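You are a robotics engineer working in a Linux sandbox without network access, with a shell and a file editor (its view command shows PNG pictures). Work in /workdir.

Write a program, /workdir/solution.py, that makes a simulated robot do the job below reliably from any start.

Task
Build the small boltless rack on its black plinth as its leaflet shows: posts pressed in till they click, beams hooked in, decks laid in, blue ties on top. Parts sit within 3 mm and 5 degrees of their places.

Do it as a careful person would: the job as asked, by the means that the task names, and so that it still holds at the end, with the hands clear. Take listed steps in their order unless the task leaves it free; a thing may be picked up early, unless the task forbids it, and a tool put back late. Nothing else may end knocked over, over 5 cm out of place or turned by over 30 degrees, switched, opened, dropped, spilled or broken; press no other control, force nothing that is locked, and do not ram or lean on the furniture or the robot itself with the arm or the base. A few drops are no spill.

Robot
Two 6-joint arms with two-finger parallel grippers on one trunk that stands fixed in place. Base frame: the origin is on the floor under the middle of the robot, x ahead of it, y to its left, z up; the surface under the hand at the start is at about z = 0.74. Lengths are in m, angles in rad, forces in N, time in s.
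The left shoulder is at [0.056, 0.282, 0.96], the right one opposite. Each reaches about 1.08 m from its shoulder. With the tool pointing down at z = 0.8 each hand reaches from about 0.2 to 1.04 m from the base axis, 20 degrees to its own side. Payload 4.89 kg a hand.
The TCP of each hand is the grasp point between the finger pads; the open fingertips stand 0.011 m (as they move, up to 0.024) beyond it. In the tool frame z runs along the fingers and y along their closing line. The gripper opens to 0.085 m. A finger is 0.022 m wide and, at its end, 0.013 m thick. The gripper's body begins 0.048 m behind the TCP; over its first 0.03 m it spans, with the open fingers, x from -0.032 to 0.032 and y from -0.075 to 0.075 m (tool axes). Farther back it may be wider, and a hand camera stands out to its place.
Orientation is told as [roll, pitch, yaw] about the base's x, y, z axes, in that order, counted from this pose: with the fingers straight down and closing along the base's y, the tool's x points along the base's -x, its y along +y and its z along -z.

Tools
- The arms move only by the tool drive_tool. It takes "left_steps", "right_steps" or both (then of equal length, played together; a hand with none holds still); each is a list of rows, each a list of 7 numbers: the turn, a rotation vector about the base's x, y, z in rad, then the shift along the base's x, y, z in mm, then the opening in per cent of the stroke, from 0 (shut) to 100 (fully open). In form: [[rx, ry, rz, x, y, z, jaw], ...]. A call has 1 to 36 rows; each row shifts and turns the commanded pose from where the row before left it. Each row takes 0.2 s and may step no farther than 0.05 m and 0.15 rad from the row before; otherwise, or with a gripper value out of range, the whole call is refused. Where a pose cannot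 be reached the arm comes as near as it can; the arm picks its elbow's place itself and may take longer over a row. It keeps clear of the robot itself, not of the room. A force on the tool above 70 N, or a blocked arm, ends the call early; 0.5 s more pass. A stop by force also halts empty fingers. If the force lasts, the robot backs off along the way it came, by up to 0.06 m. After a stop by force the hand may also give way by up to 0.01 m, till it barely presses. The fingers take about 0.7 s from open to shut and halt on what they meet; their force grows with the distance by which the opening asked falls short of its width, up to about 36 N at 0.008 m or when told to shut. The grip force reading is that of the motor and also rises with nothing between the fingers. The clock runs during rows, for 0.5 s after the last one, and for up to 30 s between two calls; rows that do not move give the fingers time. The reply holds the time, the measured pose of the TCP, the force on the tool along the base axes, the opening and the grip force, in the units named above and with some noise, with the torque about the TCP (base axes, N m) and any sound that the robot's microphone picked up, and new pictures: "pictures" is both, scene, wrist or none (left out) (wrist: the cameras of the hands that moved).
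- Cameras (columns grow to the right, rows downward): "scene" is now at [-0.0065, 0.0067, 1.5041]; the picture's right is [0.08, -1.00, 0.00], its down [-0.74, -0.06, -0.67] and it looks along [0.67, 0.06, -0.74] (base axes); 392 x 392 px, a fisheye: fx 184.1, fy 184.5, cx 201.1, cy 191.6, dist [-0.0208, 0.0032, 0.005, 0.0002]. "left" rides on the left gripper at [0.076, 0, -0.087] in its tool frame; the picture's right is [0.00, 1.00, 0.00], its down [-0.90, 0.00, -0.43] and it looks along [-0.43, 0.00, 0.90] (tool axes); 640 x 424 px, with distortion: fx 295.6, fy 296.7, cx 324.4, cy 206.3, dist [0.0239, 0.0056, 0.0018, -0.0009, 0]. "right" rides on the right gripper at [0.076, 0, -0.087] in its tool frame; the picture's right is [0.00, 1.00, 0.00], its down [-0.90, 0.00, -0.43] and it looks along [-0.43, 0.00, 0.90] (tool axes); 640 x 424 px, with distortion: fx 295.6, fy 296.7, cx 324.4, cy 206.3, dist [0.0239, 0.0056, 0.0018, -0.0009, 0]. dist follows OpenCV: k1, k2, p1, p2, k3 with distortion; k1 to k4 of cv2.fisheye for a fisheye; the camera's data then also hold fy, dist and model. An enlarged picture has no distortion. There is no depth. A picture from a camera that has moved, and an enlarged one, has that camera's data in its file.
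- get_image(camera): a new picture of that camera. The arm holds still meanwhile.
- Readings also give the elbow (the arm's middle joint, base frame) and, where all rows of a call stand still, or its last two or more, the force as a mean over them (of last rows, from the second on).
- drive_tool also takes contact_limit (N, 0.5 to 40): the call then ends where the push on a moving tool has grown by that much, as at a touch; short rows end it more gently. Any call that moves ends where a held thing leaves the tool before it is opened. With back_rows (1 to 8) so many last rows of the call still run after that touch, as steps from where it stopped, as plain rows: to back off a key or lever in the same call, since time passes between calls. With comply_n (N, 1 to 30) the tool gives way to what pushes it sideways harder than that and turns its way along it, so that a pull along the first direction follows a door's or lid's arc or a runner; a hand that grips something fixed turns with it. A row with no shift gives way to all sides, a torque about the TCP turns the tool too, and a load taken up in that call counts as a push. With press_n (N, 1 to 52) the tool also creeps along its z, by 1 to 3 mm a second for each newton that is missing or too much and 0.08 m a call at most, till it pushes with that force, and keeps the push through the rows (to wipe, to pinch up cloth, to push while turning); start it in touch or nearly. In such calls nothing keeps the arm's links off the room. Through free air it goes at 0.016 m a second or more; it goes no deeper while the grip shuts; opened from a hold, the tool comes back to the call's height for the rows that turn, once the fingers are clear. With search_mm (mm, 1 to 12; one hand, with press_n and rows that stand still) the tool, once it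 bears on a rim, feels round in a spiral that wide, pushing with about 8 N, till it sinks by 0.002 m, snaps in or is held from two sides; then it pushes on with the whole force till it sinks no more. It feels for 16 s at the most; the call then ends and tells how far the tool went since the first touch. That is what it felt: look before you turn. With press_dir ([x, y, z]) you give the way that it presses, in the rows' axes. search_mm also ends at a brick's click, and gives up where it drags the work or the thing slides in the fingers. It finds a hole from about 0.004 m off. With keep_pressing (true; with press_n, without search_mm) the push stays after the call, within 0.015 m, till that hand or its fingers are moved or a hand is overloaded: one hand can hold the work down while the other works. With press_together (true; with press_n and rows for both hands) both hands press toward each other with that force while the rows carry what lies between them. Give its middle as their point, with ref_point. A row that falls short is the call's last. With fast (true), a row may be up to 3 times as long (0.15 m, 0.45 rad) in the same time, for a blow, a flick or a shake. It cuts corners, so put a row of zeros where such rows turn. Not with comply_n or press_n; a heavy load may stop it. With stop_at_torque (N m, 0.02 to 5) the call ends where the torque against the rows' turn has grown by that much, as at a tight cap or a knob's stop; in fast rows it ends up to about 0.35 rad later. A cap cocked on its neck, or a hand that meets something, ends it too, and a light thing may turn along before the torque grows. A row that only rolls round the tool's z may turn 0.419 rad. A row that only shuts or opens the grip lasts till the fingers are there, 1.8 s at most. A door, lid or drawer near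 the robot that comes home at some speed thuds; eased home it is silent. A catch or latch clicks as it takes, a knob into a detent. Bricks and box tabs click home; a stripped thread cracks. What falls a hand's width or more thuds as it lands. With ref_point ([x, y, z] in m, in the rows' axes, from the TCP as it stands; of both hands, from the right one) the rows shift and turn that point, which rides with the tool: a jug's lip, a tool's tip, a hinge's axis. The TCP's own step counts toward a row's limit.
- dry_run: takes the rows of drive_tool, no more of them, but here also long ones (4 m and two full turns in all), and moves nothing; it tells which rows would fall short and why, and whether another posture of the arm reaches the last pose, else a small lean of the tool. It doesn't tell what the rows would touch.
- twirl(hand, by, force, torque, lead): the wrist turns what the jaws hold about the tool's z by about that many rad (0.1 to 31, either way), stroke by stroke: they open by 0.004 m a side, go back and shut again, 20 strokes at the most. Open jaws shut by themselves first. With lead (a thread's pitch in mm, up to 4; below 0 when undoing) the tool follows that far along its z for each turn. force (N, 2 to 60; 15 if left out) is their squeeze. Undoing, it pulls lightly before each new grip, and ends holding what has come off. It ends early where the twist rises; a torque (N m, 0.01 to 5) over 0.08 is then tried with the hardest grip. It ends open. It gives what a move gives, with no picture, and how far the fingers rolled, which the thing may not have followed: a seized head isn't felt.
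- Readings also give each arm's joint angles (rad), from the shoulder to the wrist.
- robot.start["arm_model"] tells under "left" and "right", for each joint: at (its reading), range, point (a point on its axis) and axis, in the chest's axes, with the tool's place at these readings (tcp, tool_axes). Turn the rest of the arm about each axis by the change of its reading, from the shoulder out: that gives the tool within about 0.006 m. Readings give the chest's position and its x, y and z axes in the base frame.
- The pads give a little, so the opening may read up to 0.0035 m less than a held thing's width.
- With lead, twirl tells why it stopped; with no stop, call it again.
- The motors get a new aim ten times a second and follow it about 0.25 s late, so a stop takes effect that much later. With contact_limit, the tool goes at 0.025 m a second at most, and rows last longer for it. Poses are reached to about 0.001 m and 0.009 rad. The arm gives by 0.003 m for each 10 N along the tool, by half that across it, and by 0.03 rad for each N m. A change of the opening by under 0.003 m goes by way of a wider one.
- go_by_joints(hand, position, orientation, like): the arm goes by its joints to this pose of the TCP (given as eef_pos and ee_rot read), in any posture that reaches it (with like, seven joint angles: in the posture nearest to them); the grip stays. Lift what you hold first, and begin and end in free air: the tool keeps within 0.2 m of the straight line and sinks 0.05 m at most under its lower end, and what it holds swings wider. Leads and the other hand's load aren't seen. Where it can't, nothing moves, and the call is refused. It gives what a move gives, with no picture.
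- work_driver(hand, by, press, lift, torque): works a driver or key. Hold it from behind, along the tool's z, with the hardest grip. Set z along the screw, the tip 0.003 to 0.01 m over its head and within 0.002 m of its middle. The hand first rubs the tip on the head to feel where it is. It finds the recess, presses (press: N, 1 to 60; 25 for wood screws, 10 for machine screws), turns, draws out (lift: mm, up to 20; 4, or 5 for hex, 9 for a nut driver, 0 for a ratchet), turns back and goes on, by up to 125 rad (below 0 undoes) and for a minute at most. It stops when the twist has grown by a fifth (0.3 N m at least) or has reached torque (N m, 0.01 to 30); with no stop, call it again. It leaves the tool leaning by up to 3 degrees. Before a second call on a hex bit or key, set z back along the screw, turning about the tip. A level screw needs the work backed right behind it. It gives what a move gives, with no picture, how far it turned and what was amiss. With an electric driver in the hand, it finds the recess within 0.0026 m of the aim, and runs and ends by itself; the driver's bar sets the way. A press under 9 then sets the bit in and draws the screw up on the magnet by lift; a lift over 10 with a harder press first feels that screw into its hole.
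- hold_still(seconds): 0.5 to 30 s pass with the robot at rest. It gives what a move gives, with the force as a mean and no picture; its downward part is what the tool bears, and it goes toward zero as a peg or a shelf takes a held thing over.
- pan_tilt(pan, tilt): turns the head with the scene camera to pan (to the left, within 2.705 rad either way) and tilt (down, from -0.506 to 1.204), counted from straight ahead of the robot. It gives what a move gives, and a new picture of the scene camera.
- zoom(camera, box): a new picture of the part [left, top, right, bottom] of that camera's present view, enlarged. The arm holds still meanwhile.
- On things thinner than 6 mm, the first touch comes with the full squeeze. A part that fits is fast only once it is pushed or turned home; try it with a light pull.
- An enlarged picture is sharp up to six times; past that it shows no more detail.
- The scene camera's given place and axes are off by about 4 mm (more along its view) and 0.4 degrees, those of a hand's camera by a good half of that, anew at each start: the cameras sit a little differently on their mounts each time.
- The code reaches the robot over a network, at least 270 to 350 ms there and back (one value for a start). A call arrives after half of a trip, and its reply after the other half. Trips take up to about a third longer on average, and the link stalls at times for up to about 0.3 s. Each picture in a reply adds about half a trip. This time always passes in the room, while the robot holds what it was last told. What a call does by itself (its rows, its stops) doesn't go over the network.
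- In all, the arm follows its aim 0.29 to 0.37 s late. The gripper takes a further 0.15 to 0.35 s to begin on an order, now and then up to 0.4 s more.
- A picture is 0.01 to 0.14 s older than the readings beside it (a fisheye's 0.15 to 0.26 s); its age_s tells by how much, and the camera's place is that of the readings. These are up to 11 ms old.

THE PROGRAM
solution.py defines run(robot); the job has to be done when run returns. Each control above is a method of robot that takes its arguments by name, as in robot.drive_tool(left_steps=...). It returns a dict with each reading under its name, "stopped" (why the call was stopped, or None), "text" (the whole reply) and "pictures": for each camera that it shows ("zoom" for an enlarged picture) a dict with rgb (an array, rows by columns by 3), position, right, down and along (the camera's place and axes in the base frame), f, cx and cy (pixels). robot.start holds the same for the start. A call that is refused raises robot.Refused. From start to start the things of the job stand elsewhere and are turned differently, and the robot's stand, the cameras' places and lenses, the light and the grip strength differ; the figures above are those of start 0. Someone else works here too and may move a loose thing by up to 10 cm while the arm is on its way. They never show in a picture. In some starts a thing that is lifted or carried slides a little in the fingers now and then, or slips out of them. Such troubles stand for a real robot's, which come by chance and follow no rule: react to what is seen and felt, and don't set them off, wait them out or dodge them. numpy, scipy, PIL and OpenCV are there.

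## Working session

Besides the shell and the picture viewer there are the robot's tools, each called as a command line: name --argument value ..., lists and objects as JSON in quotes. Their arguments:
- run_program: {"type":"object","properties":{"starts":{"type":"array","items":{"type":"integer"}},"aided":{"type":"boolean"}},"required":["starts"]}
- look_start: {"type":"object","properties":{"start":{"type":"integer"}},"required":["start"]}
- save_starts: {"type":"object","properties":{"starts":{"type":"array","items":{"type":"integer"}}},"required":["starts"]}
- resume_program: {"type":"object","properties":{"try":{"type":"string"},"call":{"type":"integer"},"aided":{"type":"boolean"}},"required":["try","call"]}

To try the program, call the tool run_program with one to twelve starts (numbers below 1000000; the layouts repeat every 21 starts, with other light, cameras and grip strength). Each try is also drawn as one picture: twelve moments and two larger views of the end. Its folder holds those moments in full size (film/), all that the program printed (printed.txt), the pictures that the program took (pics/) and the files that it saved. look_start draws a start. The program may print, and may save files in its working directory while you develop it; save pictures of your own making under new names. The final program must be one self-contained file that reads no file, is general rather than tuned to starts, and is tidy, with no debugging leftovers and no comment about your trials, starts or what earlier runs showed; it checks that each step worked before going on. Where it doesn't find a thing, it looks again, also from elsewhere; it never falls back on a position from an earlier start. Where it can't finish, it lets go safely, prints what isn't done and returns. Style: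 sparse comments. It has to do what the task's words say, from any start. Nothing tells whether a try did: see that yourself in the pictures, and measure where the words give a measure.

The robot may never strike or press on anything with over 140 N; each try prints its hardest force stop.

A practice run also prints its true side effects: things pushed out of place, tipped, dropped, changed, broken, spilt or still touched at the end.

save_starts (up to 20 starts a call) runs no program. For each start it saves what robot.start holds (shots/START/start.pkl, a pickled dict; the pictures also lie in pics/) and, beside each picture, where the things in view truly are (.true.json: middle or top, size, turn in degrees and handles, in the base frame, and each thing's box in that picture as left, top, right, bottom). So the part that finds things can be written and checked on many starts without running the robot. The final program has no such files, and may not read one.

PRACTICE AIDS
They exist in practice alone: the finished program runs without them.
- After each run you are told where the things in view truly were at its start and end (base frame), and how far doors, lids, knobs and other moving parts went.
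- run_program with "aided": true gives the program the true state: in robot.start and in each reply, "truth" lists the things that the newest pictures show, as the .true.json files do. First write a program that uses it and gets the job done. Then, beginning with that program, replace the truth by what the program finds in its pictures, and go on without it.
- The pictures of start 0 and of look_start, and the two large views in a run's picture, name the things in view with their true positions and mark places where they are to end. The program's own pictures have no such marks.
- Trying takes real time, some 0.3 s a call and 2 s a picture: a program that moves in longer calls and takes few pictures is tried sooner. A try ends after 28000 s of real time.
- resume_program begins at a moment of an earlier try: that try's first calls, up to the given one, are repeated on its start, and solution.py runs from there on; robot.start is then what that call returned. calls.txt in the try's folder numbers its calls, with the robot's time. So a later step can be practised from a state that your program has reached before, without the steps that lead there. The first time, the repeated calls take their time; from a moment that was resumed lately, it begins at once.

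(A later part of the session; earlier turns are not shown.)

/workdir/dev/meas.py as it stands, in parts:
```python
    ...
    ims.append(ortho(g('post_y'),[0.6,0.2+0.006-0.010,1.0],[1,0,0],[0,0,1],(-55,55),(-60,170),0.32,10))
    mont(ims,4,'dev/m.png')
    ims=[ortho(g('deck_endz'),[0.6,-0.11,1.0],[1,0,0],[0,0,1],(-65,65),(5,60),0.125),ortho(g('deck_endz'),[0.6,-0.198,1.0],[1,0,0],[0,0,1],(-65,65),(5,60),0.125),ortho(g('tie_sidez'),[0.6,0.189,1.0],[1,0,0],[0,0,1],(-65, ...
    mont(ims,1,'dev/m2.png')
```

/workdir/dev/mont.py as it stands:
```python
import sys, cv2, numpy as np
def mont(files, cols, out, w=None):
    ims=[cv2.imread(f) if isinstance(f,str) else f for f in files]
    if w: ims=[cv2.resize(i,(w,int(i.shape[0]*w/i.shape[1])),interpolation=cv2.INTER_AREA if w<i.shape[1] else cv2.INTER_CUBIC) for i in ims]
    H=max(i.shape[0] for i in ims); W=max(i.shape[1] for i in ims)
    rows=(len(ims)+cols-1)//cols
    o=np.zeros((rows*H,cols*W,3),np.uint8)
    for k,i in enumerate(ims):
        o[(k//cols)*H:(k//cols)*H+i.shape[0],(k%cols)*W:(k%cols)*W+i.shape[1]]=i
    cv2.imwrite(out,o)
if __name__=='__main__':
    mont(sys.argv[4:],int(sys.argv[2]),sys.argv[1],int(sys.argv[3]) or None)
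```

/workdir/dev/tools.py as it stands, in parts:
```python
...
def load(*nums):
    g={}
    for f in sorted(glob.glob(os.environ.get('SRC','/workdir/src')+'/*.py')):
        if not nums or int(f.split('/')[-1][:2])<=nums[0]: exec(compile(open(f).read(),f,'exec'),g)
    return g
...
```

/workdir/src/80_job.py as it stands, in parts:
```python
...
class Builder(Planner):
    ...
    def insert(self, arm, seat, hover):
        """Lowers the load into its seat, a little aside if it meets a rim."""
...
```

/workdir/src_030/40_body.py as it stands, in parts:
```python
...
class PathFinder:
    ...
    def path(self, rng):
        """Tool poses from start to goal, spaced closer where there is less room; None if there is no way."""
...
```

```bash
cd /workdir && cat src/80_job.py
```

```text
# ---------------------------------------------------------------- the job

LOOKOUTS = {'left': [((-0.26, -0.22, 0.46), (-0.24, -0.04, 0.04)), ((-0.42, 0.0, 0.42), (-0.22, 0.03, 0.05)),
                     ((-0.06, -0.10, 0.44), (-0.25, 0.0, 0.05))],
            'right': [((0.10, -0.24, 0.46), (0.08, -0.08, 0.0)), ((0.33, -0.06, 0.42), (0.10, -0.06, 0.0))]}
MORE_LOOKOUTS = {'left': [((-0.20, 0.04, 0.38), (-0.12, 0.12, 0)), ((-0.02, -0.32, 0.36), (0, 0, 0.03)),
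                          ((-0.42, -0.24, 0.38), (-0.38, -0.14, 0)), ((-0.30, -0.12, 0.42), (-0.08, -0.22, 0.06))],
                 'right': [((0.20, 0.04, 0.38), (0.10, 0.12, 0)), ((0.30, -0.26, 0.38), (0.26, -0.14, 0))]}
HEAD_TILES = [((-0.42, -0.28, 0), (-0.05, 0.15, 0.1)), ((-0.2, -0.25, 0), (0.2, 0.1, 0.1)), ((0.0, -0.3, 0), (0.4, 0.12, 0))]
TABLE_MIDDLE = np.array([0.82, 0, TABLE_Z])
DEEP_ENOUGH = {'post': 10 * MM, 'beam': 8 * MM, 'deck': 3.5 * MM, 'tie': 6 * MM}
PUSHES = {'post': (4, 7, 11, 16), 'beam': (4, 7), 'deck': (4, 7), 'tie': (4, 7, 11, 16)}
SMALL_SLIPS = np.r_[np.zeros((1, 3)), 9 * np.eye(3), -9 * np.eye(3)]
LARGE_SLIPS = np.r_[SMALL_SLIPS, grid((-14, 0, 14), (0, 14), (-45, -30, -15, 0, 15, 30, 45)).reshape(-1, 3)]
MOST_MOVES, MOST_SETBACKS, MOST_REPEATS = 80, 16, 5
ASIDES = [(0, 0), (0, 0), (0, 1.2), (0, -1.2), (1.2, 0), (-1.2, 0), (0, 2.2), (0, -2.2)]


def stray(kind, A, B):
    """How far apart any point of a part is between two poses."""
    return norm(apply(A, SHAPES[kind].points) - apply(B, SHAPES[kind].points)).max()


class Builder(Planner):
    silent, amiss, phantoms = 0, (), ()

    @property
    def free_arms(self):
        return [arm for arm in self.rig.arms if not arm.load]

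    @property
    def step(self):
        """The leaflet's step that is under way, or its last."""
        return next((step for step in STEPS if not set(step) <= set(self.built)), STEPS[-1])

    def set_built(self, slots):
        self.built = slots
        boxes = [SHAPES['plinth'].boxes] + [SHAPES[s.kind].boxes + np.r_[np.tile(s.pose[:3, 3], 2), 0, 0] for s in slots]
        self.rack.shape = Shape(np.concatenate(boxes), 3.5, np.concatenate(boxes)[:, 7])

    def watch(self, arm, points):
        """Pictures of these points from the hand, the head and the other hand."""
        views = [arm.look(), self.rig.zoom(points), self.rig.zoom(points, self.rig.other(arm))]
        return [v for v in views if v]

    # -------------------------------------------------------- surveying

    def look_round(self, lookouts, wander):
        """Pictures of the whole work surface from the free hands; with wander, from a little off the usual places."""
        views = []
        for arm in self.free_arms:
            for eye, target in lookouts[arm.name]:
                eye, target = np.array([eye, target]) + wander * self.rng.uniform(-1, 1, (2, 3)) * [1, 1, 0.2]
                views.append(self.look_from(arm, *apply(self.rack.pose, np.array([eye, target]))))
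            self.park(arm)
        return views

    def overview(self, wander):
        tiles = [self.rig.zoom(apply(self.rack.pose, corners(*tile))) for tile in HEAD_TILES]
        return [v for v in tiles if v] + self.look_round(LOOKOUTS, wander) + [arm.look() for arm in self.free_arms]

    def first_look(self):
        """Finds the plinth and learns how the cameras sit and how they see colour."""
        rig = self.rig
        rig.turn_head(TABLE_MIDDLE + 0.04 * Z)
        rough = [rig.zoom(TABLE_MIDDLE + corners((-0.25, -0.35, 0), (0.25, 0.3, 0)))]
        for views in (rough, [arm.look() for arm in rig.arms]):
            for view in views:
                view.camera.table_tone = table_tone([view], flat_pose(*TABLE_MIDDLE + 0.08 * X, -90 * DEG))
            self.rack = self.rack or find_plinth(views, self.rng)
        if self.rack is None:
            raise Trouble('the plinth is not to be seen')
        views = self.overview(0)
        for camera in rig.cameras:
            camera.table_tone = table_tone([v for v in views if v.camera is camera], self.rack.pose)
        by_hands = [v for v in views if v.camera is not rig.head]
        self.rack = find_plinth(by_hands, self.rng) or self.rack
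        fit([self.rack], by_hands, (8, 6, 4, 3), on_table, cameras=rig.cameras[1:])
        align(rig.head, views, [self.rack])
        fit([self.rack], views, (4, 3, 2, 2), on_table, cameras=rig.cameras)
        return views

    def locate_rack(self, views):
        fit([self.rack], views, (8, 5, 3, 2), on_table, self.loose)
        if edge_support(self.rack, views, self.loose)[0] < 0.3:
            found = find_plinth(views, self.rng)
            if found is None:
                raise Trouble('the plinth is not to be seen')
            self.rack.pose = found.pose
            fit([self.rack], views, (8, 6, 4, 3, 2), on_table)

    def credit(self, part, views, others):
        """The part's merit, less for each close look that found nothing in its place."""
        doubts = sum(p.kind == part.kind and overlap(part, [p], 12 * MM) for p in self.phantoms)
        return merit(part, views, others) * 0.7 ** doubts

    def search(self, kind, count, rivals, views, others):
        """Looks anywhere for so many parts of a kind, asking less the longer it takes; rivals are those seen before."""
        decoys, guesses = [Part(kind, self.rack.pose @ s.pose) for s in self.built if s.kind == kind], []
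        for number, least in enumerate(np.linspace(SURE + 0.03, LIKELY, 27)):
            good = best_parts(rivals, min(least, SURE), count, others)
            if len(good) == count:
                break
            if number % 9 == 0:
                guesses = [Part(kind, T) for T in self.votes.guesses(kind, 30, self.rng)]
                guesses.sort(key=lambda p: contrast(p, views, others) + self.votes.score(kind, p.pose[None])[0])
            guesses = [p for p in guesses if not overlap(p, others + good) and not overlap(p, decoys, 12 * MM)]
            if guesses:
                part = pin_down(guesses.pop(), views, others + good, (9, 6, 4))
                part.merit = 0 if overlap(part, decoys, 12 * MM) else self.credit(part, views, others + good)
                STAT.append([kind, number, part.merit, part.merit, part])  #DEV
                rivals = rivals + [part]
                self.rig.keep_in_touch()
        return best_parts(rivals, DOUBTFUL, count, others)

    def locate_parts(self, views):
        """Finds the loose parts, first where they were seen earlier; tells whether all of them are seen for sure."""
        held = [arm.load for arm in self.rig.arms if arm.load]
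        wanted = Counter(s.kind for s in SLOTS if s not in self.built) - Counter(p.kind for p in held)
        earlier, known = [p for p in self.loose if p not in held], [self.rack, *self.loose]
        corner = self.rack.pose @ pose((-0.54, -0.42, 2 * MM))
        self.votes = Votes(views, corner, (1.06, 0.78, 0.24), [(BACKDROP, self.rack.pose)])
        for part in earlier:
            fit([part], views, (4, 3, 2), resting, known)
            part.merit = self.credit(part, views, known) if edge_support(part, views, known)[1] > 60 else 0.5
        found = best_parts(earlier, SURE, len(earlier), [self.rack, *held])
        for kind in ('deck', 'beam', 'tie', 'post'):
            found, rivals = [p for p in found if p.kind != kind], [p for p in earlier if p.kind == kind]
            found += self.search(kind, wanted[kind], rivals, views, [self.rack, *held, *found])
        fit([self.rack, *found], views, (4, 3, 2, 2), resting, held, self.rig.cameras)
        self.loose = held + found
        return sum(p.merit > SURE for p in found) == sum(wanted.values())

    def survey(self, wander):
        """Takes stock of the rack and of all the parts that are not built in."""
        first = not self.rig.head.settled
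        for arm in self.rig.arms:
            self.withdraw(arm)
        for arm in self.rig.arms:
            self.park(arm)
        self.unseen = True
        views = self.first_look() if first else self.overview(wander)
        self.locate_rack(views)
        if not self.locate_parts(views):
            views += self.look_round(MORE_LOOKOUTS, wander)
            if first:
                align(self.rig.head, views, [self.rack, *self.loose])
            self.locate_parts(views)
        if len(self.built) + len(self.loose) < len(SLOTS):
            views += self.look_round(LOOKOUTS, 0.12)
            self.locate_parts(views)
        if first:
            for camera in self.rig.cameras:
                camera.settle()
        self.unseen = False
        self.note('survey', len(self.built), len(views), *['%s %.2f' % (p.kind[0], p.merit) for p in self.loose], views=views)
        for slot in self.step:
            if slot in self.built:
                self.accept(slot, *self.misfit(slot, views), 4 * MM)
        if len(self.built) == len(SLOTS):
            self.amiss = [slot for slot in SLOTS if self.misfit(slot, views)[1] > 6 * MM]

    def misfit(self, slot, views):
        """A built part as the views show it, and how far that is from its place."""
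        rest = copy.copy(self)
        rest.rack = copy.copy(self.rack)
        rest.set_built([s for s in self.built if s is not slot])
        place = self.rack.pose @ slot.pose
        others = [rest.rack, *self.loose]
        part = best_fit(slot.kind, [place, shifted(place, 5 * MM * Z)], views, (4, 3, 2, 1.5), seated, others)[0]
        support, count = edge_support(part, views, others)
        self.note('misfit', slot.name, inverse(place) @ part.pose, support, count)
        return part, stray(slot.kind, part.pose, place) if support > 0.2 or count < 150 else np.inf

    def accept(self, slot, part, error, tolerance):
        """Counts a part as loose again if it is too far from its place."""
        if error > tolerance:
            self.set_built([s for s in self.built if s is not slot])
            self.loose.append(part)
            raise Trouble(f'the {slot.name} does not sit right')

    # -------------------------------------------------------- picking up

    def relocate(self, arm, part):
        before = part.pose
        views, known = self.watch(arm, apply(part.pose, part.shape.points)), [self.rack, *self.loose]
        part.views = views + part.views[:3] * int(edge_support(part, views, known)[0] > 0.4)
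        part.pose = pin_down(part, part.views, known, (7, 5, 3)).pose
        self.note('prelook', inverse(before) @ part.pose, edge_support(part, views, known)[0], merit(part, views, known), views=views)
        if edge_support(part, views, known)[0] < 0.3:
            part.pose, part.views = before, []
            self.phantoms += (Part(part.kind, before),) * int(part.merit < SURE)
            raise Trouble(f'the {part.kind} is not where it was')

    def approach(self, transfer):
        """Brings the open hand before the part and looks closely; gives the grip, or None if the plan no longer fits."""
        arm, part, before = transfer.arm, transfer.part, transfer.part.pose
        grip = grips(transfer.way_out, transfer.grasp)[0]
        self.park(self.rig.other(arm))
        loaded = Body(arm.side, transfer.width, (part.shape, inverse(transfer.grasp)))
        carry = PathFinder(loaded, shifted(grip, LIFT * Z), transfer.way_in.poses[-1] @ transfer.grasp,
                           [s for s in self.solids(arm) if s[1] is not before], self.zones)
        if carry.path(self.rng) is None:
            self.shun(transfer)
            return None
        arm.set_jaws(transfer.width + transfer.way_out.jaw_room)
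        self.travel(arm, backed_off(grip))
        self.relocate(arm, part)
        return part.pose @ inverse(before) @ grip if stray(part.kind, before, part.pose) < 5 * MM else None

    def grasp(self, transfer, grip):
        """Moves in and shuts the fingers, a little short if they meet something; gives the part's pose in the tool."""
        arm, kind = transfer.arm, transfer.part.kind
        held, transfer.part.views = inverse(transfer.grasp), []
        self.glide(arm, backed_off(grip, 0.7))
        arm.trim(0 * Z, 1.2 * MM)
        if arm.slide(grip, 6 * MM, contact_limit=4, still=1):
            short = 2 * MM - (inverse(grip) @ arm.tool)[2, 3]
            if short > 8 * MM:
                tips = np.outer(SIGNS, (arm.width / 2 + 6.5 * MM) * Y) + (fingertip(arm.width) + 6 * MM) * Z
                transfer.part.bumps.append(np.c_[apply(arm.tool, tips), [8 * MM] * 2])
                raise Trouble(f'something is in the way to the {kind}')
            held = shifted(held, short * Z)
            arm.slide(backed_off(grip, short / BACK_OFF))
        arm.trim(0 * Z, 1.2 * MM)
        self.check(arm)
        opening = arm.opening
        arm.set_jaws(0)
        self.note('grasp', arm=arm)
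        if abs(arm.width - transfer.width) > 4 * MM or arm.width < 1.5 * MM:
            arm.set_jaws(opening)
            raise Trouble(f'the fingers missed the {kind}')
        arm.trail = []
        return held

    def pull(self, transfer):
        """Drags a part over the table under the shut fingertips."""
        arm, part = transfer.arm, transfer.part
        touch, shift = part.pose @ transfer.grasp, (transfer.way_in.poses[0] - part.pose)[:3, 3]
        self.park(self.rig.other(arm))
        arm.set_jaws(0)
        self.travel(arm, backed_off(touch))
        self.glide(arm, shifted(touch, 8 * MM * Z))
        arm.trim(0 * Z)
        if arm.slide(shifted(touch, -7 * MM * Z), 2 * MM, contact_limit=3, still=1):
            start = arm.tool
            arm.slide(shifted(arm.aim, -1.5 * MM * Z), still=1)
            self.note('pressed', arm=arm)
            arm.slide(shifted(arm.aim, shift), 4 * MM, contact_limit=10, still=1)
            self.note('pulled', arm=arm)
            part.pose = shifted(part.pose, (arm.tool - start)[:3, 3] * [1, 1, 0])
            part.start_afresh()
        arm.trail = [backed_off(arm.aim), shifted(arm.aim, 5 * MM * Z)]
        self.withdraw(arm)
        self.relocate(arm, part)

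    def take(self, transfer, grip):
        arm, part = transfer.arm, transfer.part
        arm.held, arm.load, grip = self.grasp(transfer, grip), part, arm.aim
        stop = arm.slide(shifted(arm.aim, LIFT * Z), 6 * MM, contact_limit=15, still=1)
        self.check(arm)
        if stop:
            arm.slide(grip, 2 * MM, contact_limit=20)
            self.let_go(arm)
            raise Trouble(f'the {part.kind} does not come free')

    # -------------------------------------------------------- putting in

    def measure(self, arm):
        """Finds from pictures how the load sits in the fingers and where the rack is."""
        part, tool = arm.load, arm.tool
        points = apply(part.pose, part.shape.points)
        views = self.watch(arm, np.r_[points + 0.025 * (Y + Z), points - 0.025 * (Y + Z)])
        others = [self.rack] + [p for p in self.loose if p is not part]
        before, rack = part.pose, self.rack.pose  #DEV
        for slips in (SMALL_SLIPS, LARGE_SLIPS):
            guesses = [tool @ pose((x * MM, 0, z * MM), turn(a * DEG * Y)) @ arm.held for x, z, a in slips]
            part.pose = best_fit(part.kind, guesses, views, (9, 6, 4, 3), lambda p: pinched(p, tool), others)[0].pose
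            if edge_support(part, views, others)[0] > LIKELY:
                break
        fit([self.rack, part], views, (4, 3, 2, 1.5, 1.5), lambda p: pinched(p, tool) if p is part else on_table(p),
            others, [v.camera for v in views])
        supports = [edge_support(p, views, [self.rack, *self.loose]) for p in (part, self.rack)]
        self.note('measure', inverse(before) @ part.pose, inverse(rack) @ self.rack.pose, *np.ravel(supports), views=views)
        if any(support < 0.25 and count > 150 for support, count in supports):
            raise Trouble(f'the {part.kind} or the rack is not where it was')
        arm.held = inverse(tool) @ part.pose

    def grip_at(self, arm, place):
        """The tool pose that holds the load at this place in the rack's frame."""
        return self.rack.pose @ place @ inverse(arm.held)

    def load_place(self, arm):
        return inverse(self.rack.pose) @ arm.tool @ arm.held

    def line_up(self, arm, place):
        self.glide(arm, self.grip_at(arm, place))
        arm.trim(arm.held[:3, 3])

    def nudge(self, arm, place, step, limit):
        """Moves the load toward this place till it touches something; tells whether it did."""
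        stop = arm.slide(self.grip_at(arm, place), step, contact_limit=limit, still=1)
        self.note('nudge', place, arm=arm)
        self.check(arm)
        return bool(stop)

    def thread(self, arm, outside, inside):
        """Takes a beam in between the posts: its right end first, then, with that on its post, the left end."""
        askew = turned(outside, Z * (inside[1, 3] - outside[1, 3] - 7 * MM) / 0.2, outside[:3, 3] - 0.1 * X)
        offset = -2.5 * MM
        self.line_up(arm, shifted(outside, offset * X))
        while self.nudge(arm, shifted(askew, offset * X), 2 * MM, 3.5) and offset > -6 * MM:
            offset -= 2 * MM
            self.nudge(arm, shifted(outside, offset * X), 3 * MM, 8)
        for offset in np.arange(1.2, 5.5, 0.8) * MM:
            if self.nudge(arm, shifted(askew, offset * X), 0.6 * MM, 3):
                offset = self.load_place(arm)[0, 3] - askew[0, 3] + 0.5 * MM
            touched = self.nudge(arm, shifted(inside, offset * X), 2 * MM, 5)
            if not touched or self.load_place(arm)[1, 3] > inside[1, 3] - 5 * MM:
                return
        raise Trouble('the beam does not go between the posts')

    def between_posts(self, arm, place):
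        """The place, shifted along the beam to midway between the touches on the two posts."""
        place, touches = shifted(place, (self.load_place(arm) - place)[0, 3] * X), []
        self.nudge(arm, place, 2 * MM, 5)
        for side in SIGNS:
            self.nudge(arm, shifted(place, side * 5 * MM * X), 0.6 * MM, 2.5)
            touches.append((self.load_place(arm) - place)[0, 3])
        return shifted(place, np.mean(touches) * X)

    def press(self, arm, goal, limits):
        """Presses down toward the goal, harder in stages, till it clicks or is held up well short."""
        heard = len(self.rig.heard)
        for limit in limits:
            arm.slide(shifted(goal, -(1 + 0.5 * limit) * MM * Z), 2 * MM, contact_limit=limit, still=1)
            self.note('press', limit, (arm.tool - goal)[2, 3] * 1000, arm=arm)
            self.check(arm)
            if 'snap' in self.rig.heard[heard:] or limit > limits[0] and (arm.tool - goal)[2, 3] > 7 * MM:
                return

    def insert(self, arm, seat, hover):
        """Lowers the load into its seat, a little aside if it meets a rim."""
        kind, clicks = arm.load.kind, self.rig.clicks
        corners_of_seat = apply(seat, arm.load.shape.points)
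        self.measure(arm)
        for aside in ASIDES:
            aside = np.r_[aside if kind in ('post', 'tie') else (0, sum(aside)), 0] * MM
            start = self.between_posts(arm, shifted(hover, aside)) if kind == 'beam' else shifted(hover, aside)
            self.line_up(arm, start)
            self.press(arm, self.grip_at(arm, shifted(seat, (start - hover)[:3, 3])), PUSHES[kind])
            if self.rig.clicks > clicks:
                return
            self.measure(arm)
            height = (apply(self.load_place(arm), arm.load.shape.points) - corners_of_seat)[:, 2].max()
            self.note('height', height * 1000)
            if height < DEEP_ENOUGH[kind]:
                return
            arm.slide(self.grip_at(arm, start), 3 * MM, contact_limit=10, still=1)
        raise Trouble(f'the {kind} does not go in')

    def push_home(self, slot):
        """Pushes with the shut fingers on top of a part, or of the tie that caps it; gives the arm that did."""
        place = self.rack.pose @ slot.pose
        pile = [slot] + [s for s in self.built if s.kind == 'tie' and s.pose[0, 3] == slot.pose[0, 3]]
        top = pile[-1].pose[2, 3] + SHAPES[pile[-1].kind].high[:, 2].max()
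        ways, way = pushers((top - slot.pose[2, 3]) * Z), Way([place, shifted(place, 22 * MM * Z)], 0, 0)
        solids = self.rack_solids([s for s in self.built if s not in pile]) + [p.solid for p in self.loose]
        costs = [rate(arm.side, ways, way, solids, self.zones) + 0.3 * (gap(arm.aim, place)[0] > 0.25)
                 for arm in self.rig.arms]
        a, i = np.unravel_index(np.argmin(costs), np.shape(costs))
        arm, goal = self.rig.arms[a], place @ ways.poses[i]
        if not np.isfinite(costs[a][i]):
            raise Trouble(f'no way to push the {slot.name} home')
        self.park(self.rig.other(arm))
        arm.set_jaws(0)
        self.travel(arm, shifted(goal, 22 * MM * Z))
        arm.trim(0 * Z)
        self.press(arm, goal, (5, 10, 16, 24))
        self.withdraw(arm)
        return arm

    def click_posts(self):
        """Pushes on the posts, the newest first, till as many clicks hold as there are posts."""
        posts = [s for s in self.built if s.kind == 'post']
        for slot in posts[::-1]:
            if self.rig.clicks + self.silent < len(posts):
                self.push_home(slot)
        self.silent = max(0, len(posts) - self.rig.clicks)

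    def inspect(self, arm, slot):
        views = self.watch(arm, apply(self.rack.pose @ slot.pose, SHAPES[slot.kind].points))
        fit([self.rack], views, (3, 2), on_table, self.loose)
        self.note('placed', self.rig.clicks, views=views)
        return self.misfit(slot, views)

    def bring(self, arm, way):
        """Carries the load to where it hovers over its seat."""
        hover, *outer = (inverse(self.rack.pose) @ T for T in way.poses[1:])
        kind, held = arm.load.kind, arm.held
        self.travel(arm, self.grip_at(arm, outer[-1]))
        for place, following in zip(outer[::-1], [*outer[-2::-1], hover]):
            self.measure(arm)
            if stray(kind, held, arm.held) > 7 * MM and not np.isfinite(self.rate_held(arm, way)):
                raise Trouble(f'the {kind} has slid too far in the fingers')
            if kind == 'beam' and following is hover:
                self.thread(arm, place, hover)
            else:
                self.line_up(arm, place)
                self.glide(arm, self.grip_at(arm, following))

    def build_in(self, transfer):
        arm, slot = transfer.arm, transfer.slot
        seat, hover = (inverse(self.rack.pose) @ T for T in transfer.way_in.poses[:2])
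        if stray(slot.kind, self.load_place(arm), hover) > 25 * MM:
            self.bring(arm, transfer.way_in)
        self.insert(arm, seat, hover)
        self.loose.remove(self.let_go(arm))
        self.set_built(self.built + [slot])
        part, error = self.inspect(arm, slot)
        if 2 * MM < error < DEEP_ENOUGH[slot.kind] and slot.kind != 'deck':
            part, error = self.inspect(self.push_home(slot), slot)
        self.accept(slot, part, error, 2.5 * MM)

    def set_down(self, transfer):
        arm, (spot, above) = transfer.arm, transfer.way_in.poses
        self.travel(arm, above @ inverse(arm.held))
        with suppress(Trouble):
            self.measure(arm)
            self.glide(arm, above @ inverse(arm.held))
        if arm.load:
            arm.slide(shifted(spot, -8 * MM * Z) @ inverse(arm.held), 2 * MM, contact_limit=3)
            self.let_go(arm).start_afresh()

    def hand_over(self, transfer):
        giver, part, taking = transfer.arm, transfer.part, transfer.taker
        taker = taking.arm
        self.travel(giver, transfer.way_in.poses[0] @ transfer.grasp)
        self.measure(giver)
        taker.set_jaws(taking.width + JAW_ROOM)
        grip = part.pose @ taking.grasp
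        if taker.body.room(grip[None], [Body(giver.side, giver.width).balls(giver.tool)])[0, 0] < 5 * MM:
            raise Trouble(f'the {part.kind} has slid too far in the fingers')
        self.travel(taker, backed_off(grip))
        self.measure(giver)
        held = self.grasp(taking, part.pose @ taking.grasp)
        self.let_go(giver)
        taker.load, taker.held = part, held
        self.park(giver)

    def let_go(self, arm):
        part, arm.load = arm.load, None
        arm.set_jaws(arm.width + JAW_ROOM)
        arm.trail = [backed_off(arm.aim)]
        self.withdraw(arm)
        return part

    def note(self, *args, **kwargs):
        pass

    # -------------------------------------------------------- the whole

    def deliver(self, transfer):
        if transfer.slot:
            self.build_in(transfer)
        elif transfer.taker:
            self.hand_over(transfer)
        else:
            self.set_down(transfer)

    def move_one(self, tries_with_load):
        """Brings one part a step further."""
        slots = [s for s in self.step if s not in self.built]
        for arm in self.rig.arms:
            if arm.load:
                transfer = self.onward(arm, hindmost(slots) if tries_with_load < 2 else [])
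                self.note('onward', transfer=transfer)
                return self.deliver(transfer)
        transfer = self.next_transfer(slots)
        self.note('transfer', transfer=transfer)
        if not transfer.width:
            return self.pull(transfer)
        try:
            grip = self.approach(transfer)
            if grip is not None:
                self.take(transfer, grip)
                self.deliver(transfer)
        except Trouble:
            self.shun(transfer)
            raise

    def work(self):
        """Goes through the leaflet; after a setback, and at the end, it takes stock anew."""
        setbacks, tries_with_load, fresh = Counter(), 0, False
        for _ in range(MOST_MOVES):
            try:
                if not fresh:
                    self.survey(0.06 * bool(setbacks))
                    fresh = True
                elif len(self.built) < len(SLOTS):
                    self.move_one(tries_with_load)
                    self.click_posts()
                    fresh = len(self.built) < len(SLOTS)
                else:
                    return
            except (Trouble, ValueError) as trouble:
                print('Setback:', trouble)
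                setbacks[str(trouble), len(self.built)] += 1
                fresh, tries_with_load = False, tries_with_load + 1 if len(self.free_arms) < 2 else 0
                if sum(setbacks.values()) > MOST_SETBACKS or max(setbacks.values()) > MOST_REPEATS:
                    return

    def stand_clear(self):
        for arm in self.rig.arms:
            with suppress(Trouble):
                self.withdraw(arm)
                if arm.load:
                    self.set_down(self.onward(arm, []))
                self.park(arm)


def run(robot):
    builder = Builder(robot)
    builder.work()
    builder.stand_clear()
    missing = [slot.name for slot in SLOTS if slot not in builder.built or slot in builder.amiss]
    missing += ['the click of a post'] * bool(builder.silent)
    print('Not done: ' + ', '.join(missing) if missing else 'The rack is built.')
```

```bash
cd /workdir && python3 - <<'E'
import cv2, sys, glob
sys.path.insert(0,'dev')
from mont import mont
fs=sorted(glob.glob('runs/034_start216/film/*.png'))
ims=[]
for f in fs:
    i=cv2.imread(f); h,w=i.shape[:2]
    c=i[int(.22*h):int(.68*h),int(.36*w):int(.82*w)]
    c=cv2.resize(c,(400,400),interpolation=cv2.INTER_CUBIC); c=cv2.convertScaleAbs(c,alpha=1.5)
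    cv2.putText(c,f.split('/')[-1],(5,20),0,0.6,(0,255,255),2); ims.append(c)
print(i.shape)
mont(ims,4,'dev/m.png')
p='runs/034_start212/pics/'
mont([p+n for n in ['710_zoom.png','711_zoom.png','714_left.png','716_left.png','718_left.png','722_right.png','724_right.png','727_left.png','728_right.png']],3,'dev/m2.png',600)
E
```

```text
(400, 640, 3)
```

View /workdir/dev/m.png

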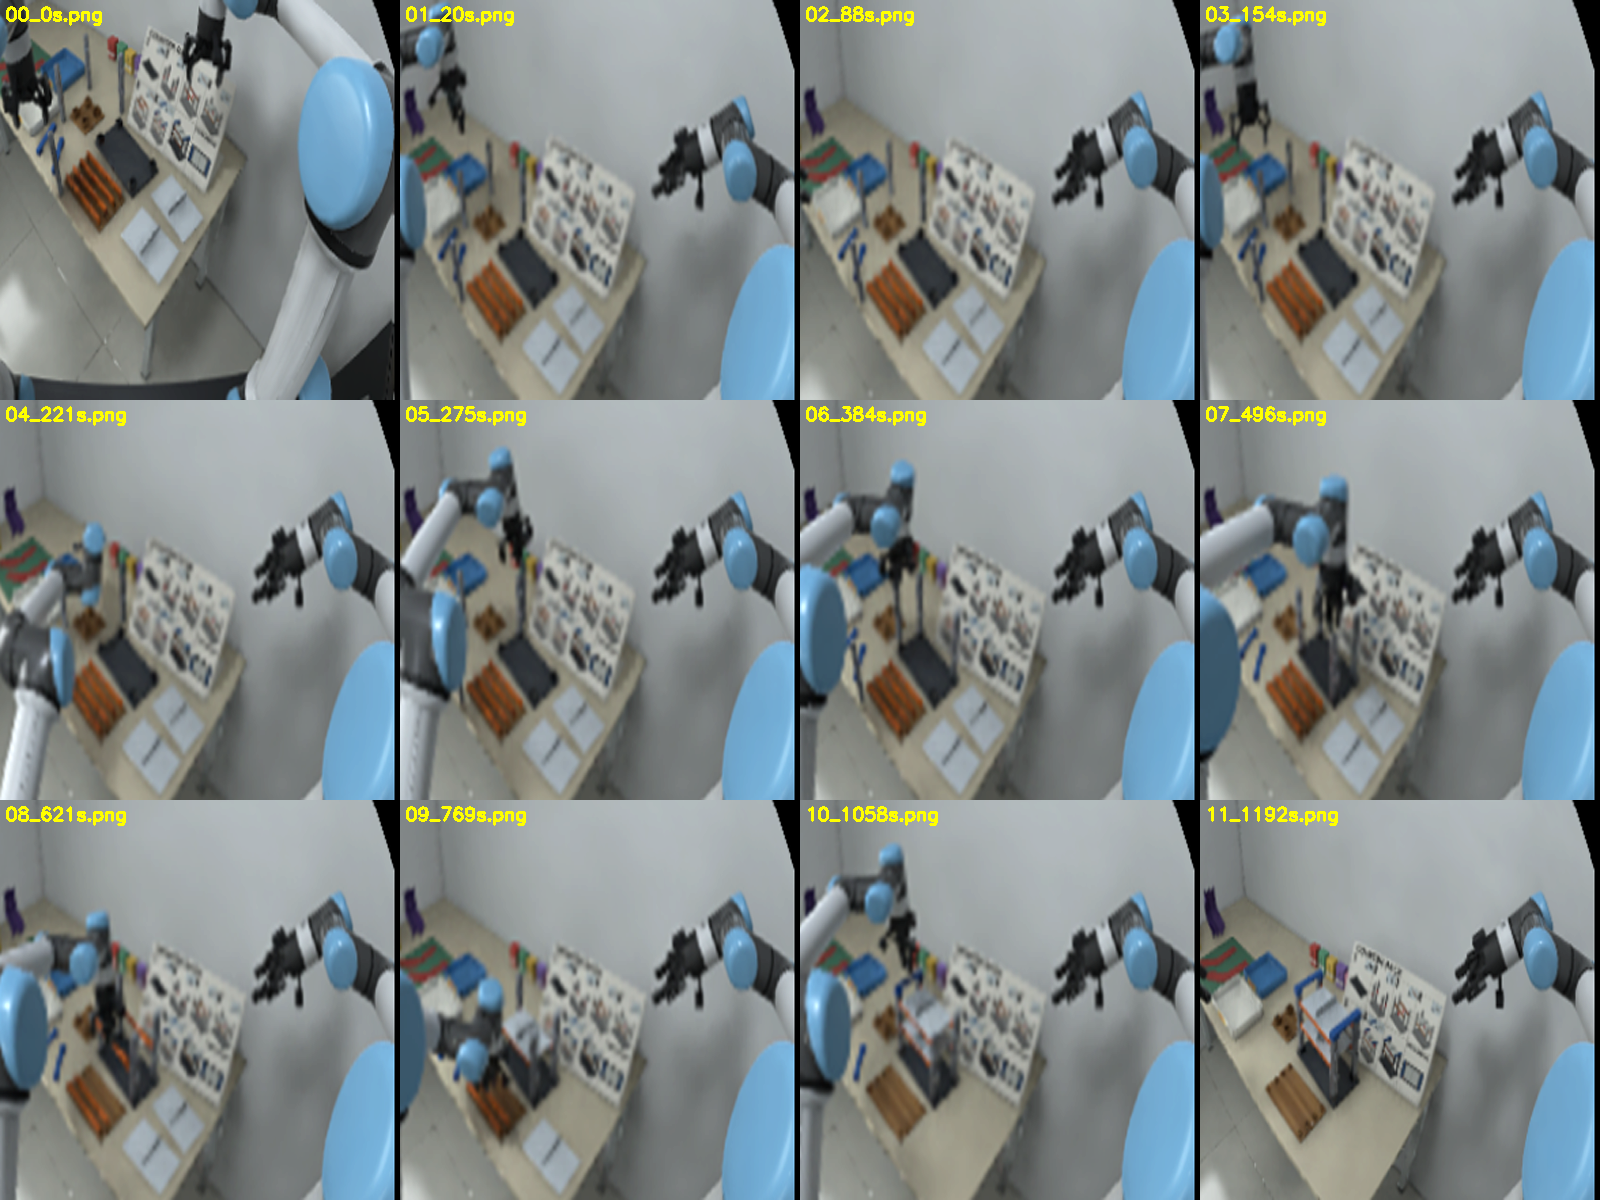

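View /workdir/dev/m2.png

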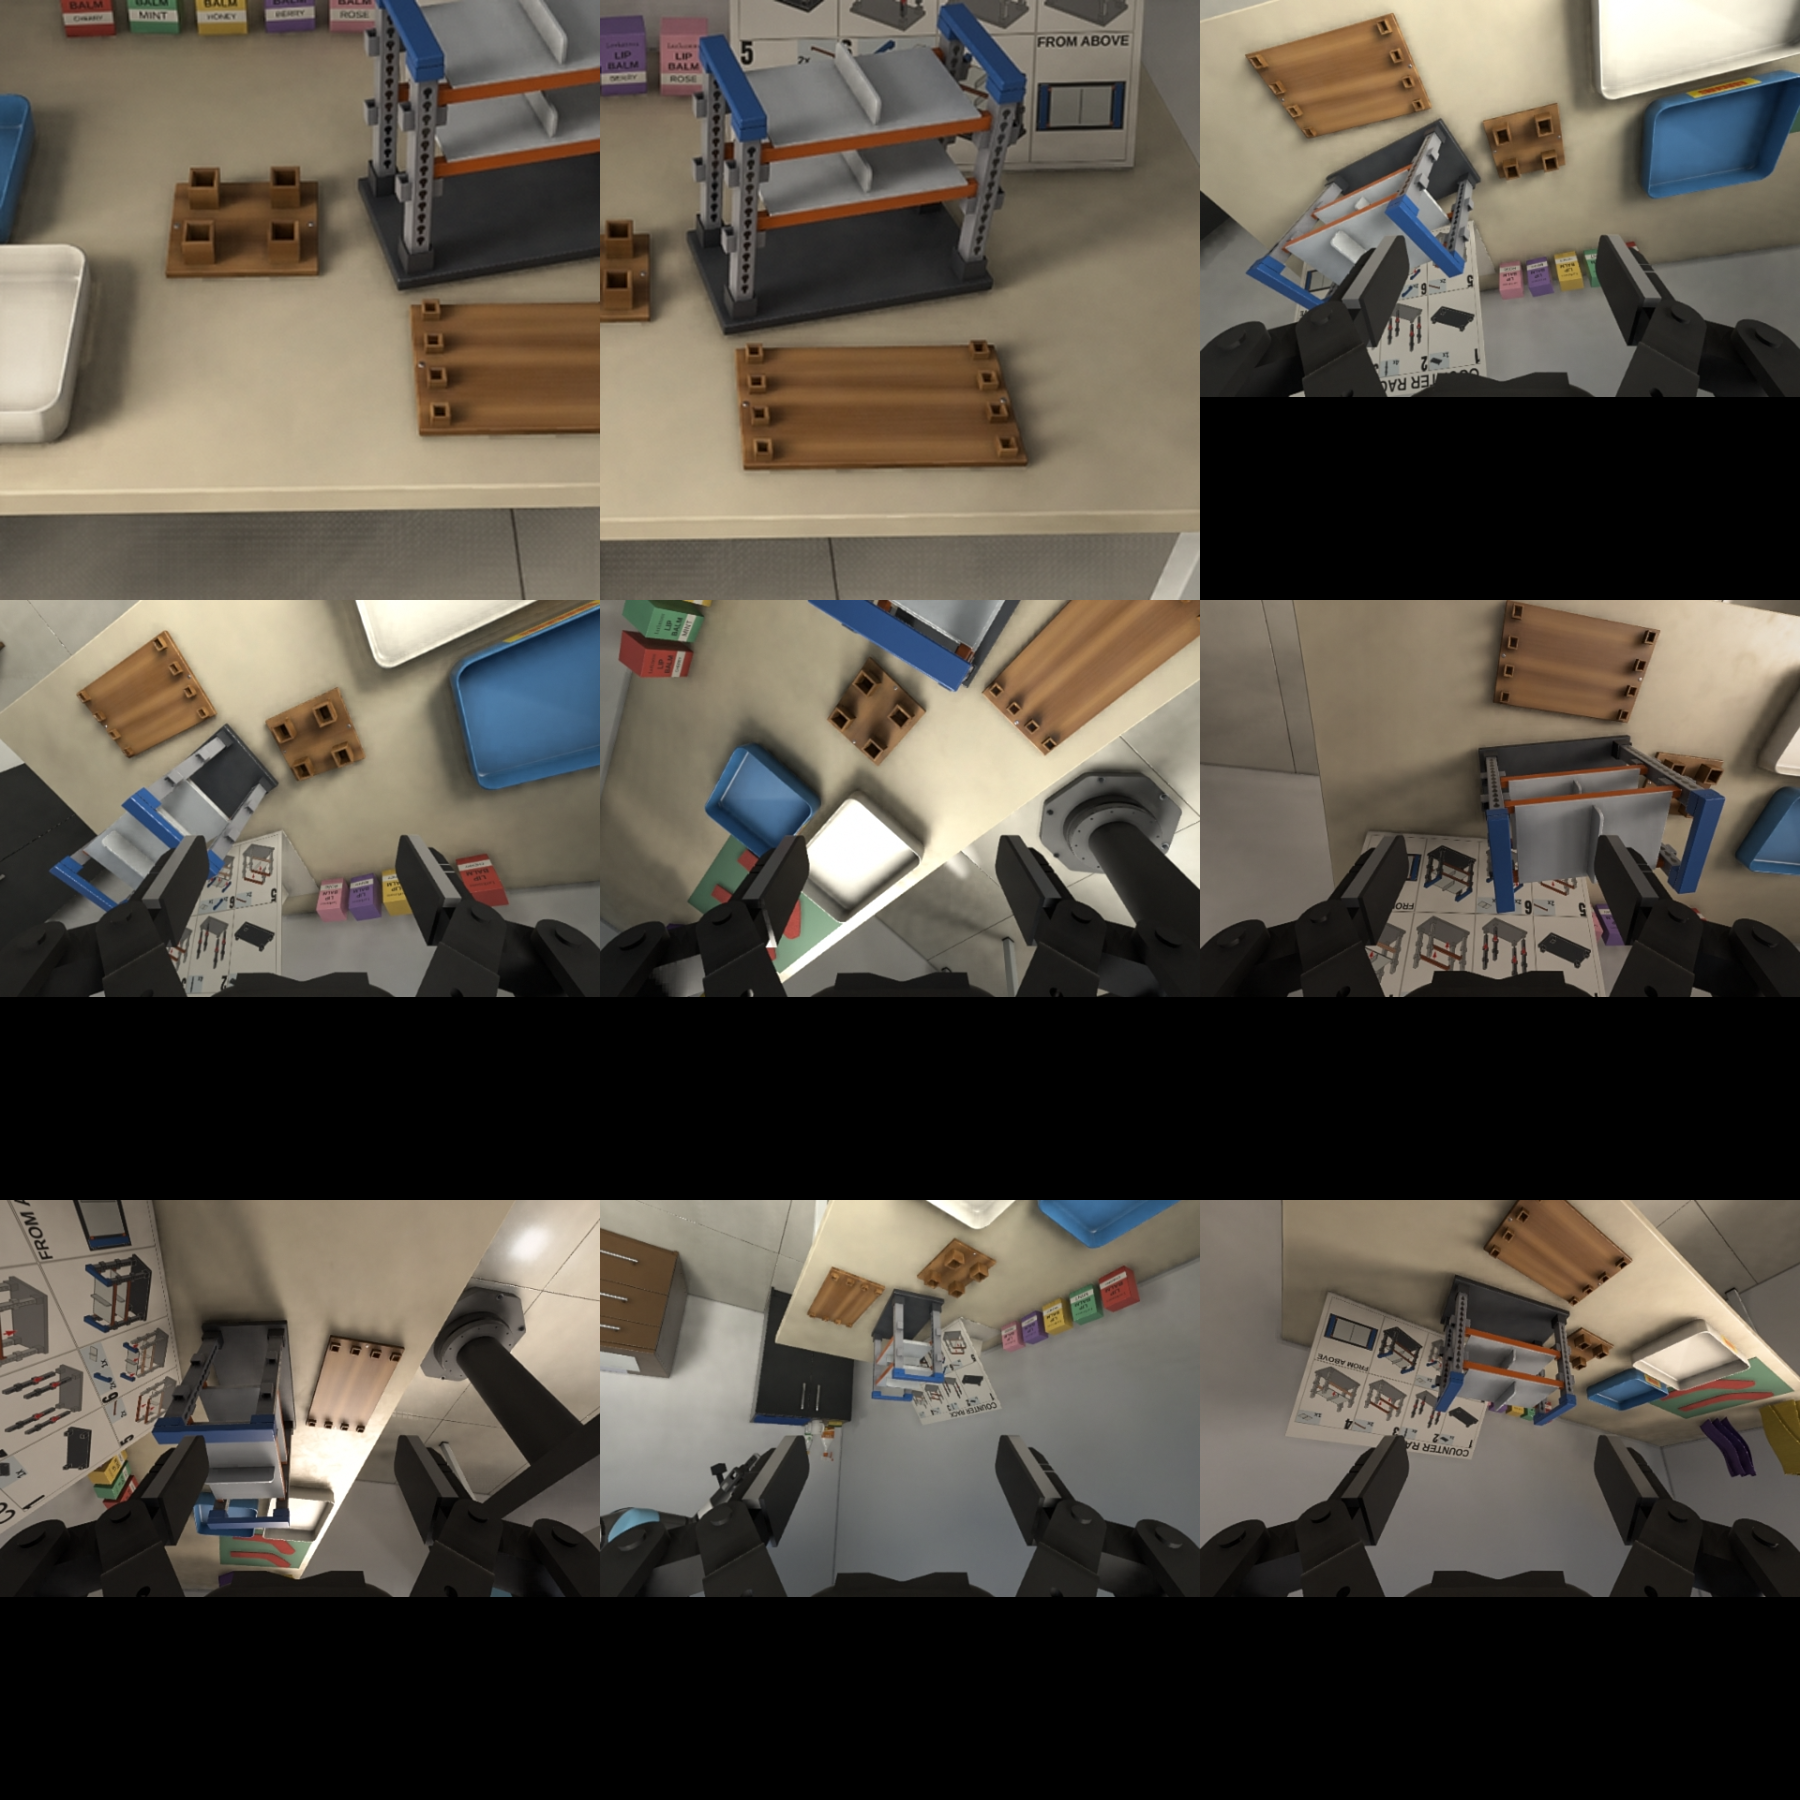

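```bash
cd /workdir && sed -n 70,150p runs/034_start216/calls.txt | tr '\n' ';'; echo; cat runs/034_start216/pics/091_left.json; echo; python3 - <<'E'
import cv2, sys, glob, json
sys.path.insert(0,'dev')
from mont import mont
p='runs/034_start216/pics/'
fs=[f for f in sorted(glob.glob(p+'*.png')) if 70<=int(f.split('/')[-1][:3])<=150]
ims=[]
for f in fs:
    j=json.load(open(f[:-3]+'json'))
    i=cv2.imread(f); i=cv2.convertScaleAbs(i,alpha=1.3)
    s=380/max(i.shape[:2]); i=cv2.resize(i,None,fx=s,fy=s,interpolation=cv2.INTER_AREA)
    cv2.putText(i,f.split('/')[-1],(5,20),0,0.6,(0,255,255),2); ims.append(i)
mont(ims,6,'dev/m.png')
E
```

```text
70 263.1 s drive_tool;71 264.3 s drive_tool;72 264.8 s zoom;73 265.2 s zoom;74 268.1 s drive_tool;75 273.4 s drive_tool;76 274.8 s drive_tool;77 278.6 s drive_tool;78 281.0 s drive_tool;79 291.0 s drive_tool;80 297.5 s drive_tool;81 298.6 s drive_tool;82 299.1 s zoom;83 299.6 s zoom;84 304.0 s drive_tool;85 306.3 s drive_tool;86 308.2 s drive_tool;87 310.5 s drive_tool;88 316.1 s drive_tool;89 317.3 s drive_tool;90 317.8 s zoom;91 318.3 s zoom;92 321.9 s drive_tool;93 323.3 s drive_tool;94 324.6 s drive_tool;95 326.0 s drive_tool;96 327.9 s drive_tool;97 329.1 s drive_tool;98 329.5 s zoom;99 330.0 s zoom;100 333.6 s drive_tool;101 335.0 s drive_tool;102 336.3 s drive_tool;103 337.6 s drive_tool;104 341.9 s drive_tool;105 343.7 s drive_tool;106 347.1 s drive_tool;107 348.2 s drive_tool;108 348.8 s zoom;109 349.3 s zoom;110 356.9 s drive_tool;111 364.0 s drive_tool;112 365.2 s drive_tool;113 365.7 s zoom;114 366.1 s zoom;115 370.4 s drive_tool;116 371.8 s drive_tool;117 374.1 s drive_tool;118 375.8 s drive_tool;119 378.1 s drive_tool;120 382.8 s drive_tool;121 383.9 s drive_tool;122 384.4 s zoom;123 384.9 s zoom;124 387.6 s drive_tool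;125 388.9 s drive_tool;126 390.8 s drive_tool;127 392.0 s drive_tool;128 392.4 s zoom;129 392.9 s zoom;130 395.4 s drive_tool;131 396.7 s drive_tool;132 398.1 s drive_tool;133 402.4 s drive_tool;134 404.1 s drive_tool;135 407.3 s drive_tool;136 408.7 s drive_tool;137 409.1 s zoom;138 409.6 s zoom;139 415.4 s drive_tool;140 420.3 s drive_tool;141 421.4 s drive_tool;142 421.9 s zoom;143 422.4 s zoom;144 426.6 s drive_tool;145 428.0 s drive_tool;146 430.3 s drive_tool;147 432.3 s drive_tool;148 434.5 s drive_tool;149 439.8 s drive_tool;150 441.0 s drive_tool;
{"position": [0.7593, -0.0571, 0.9576], "right": [-0.65, 0.76, -0.0015], "down": [0.0758, 0.067, 0.9948], "along": [0.7562, 0.6465, -0.1011], "f": 295.6, "cx": 324.4, "cy": 206.3, "fy": 296.7, "dist": [0.0239, 0.0056, 0.0018, -0.0009, 0], "model": "radial", "age_s": 0.131}
```

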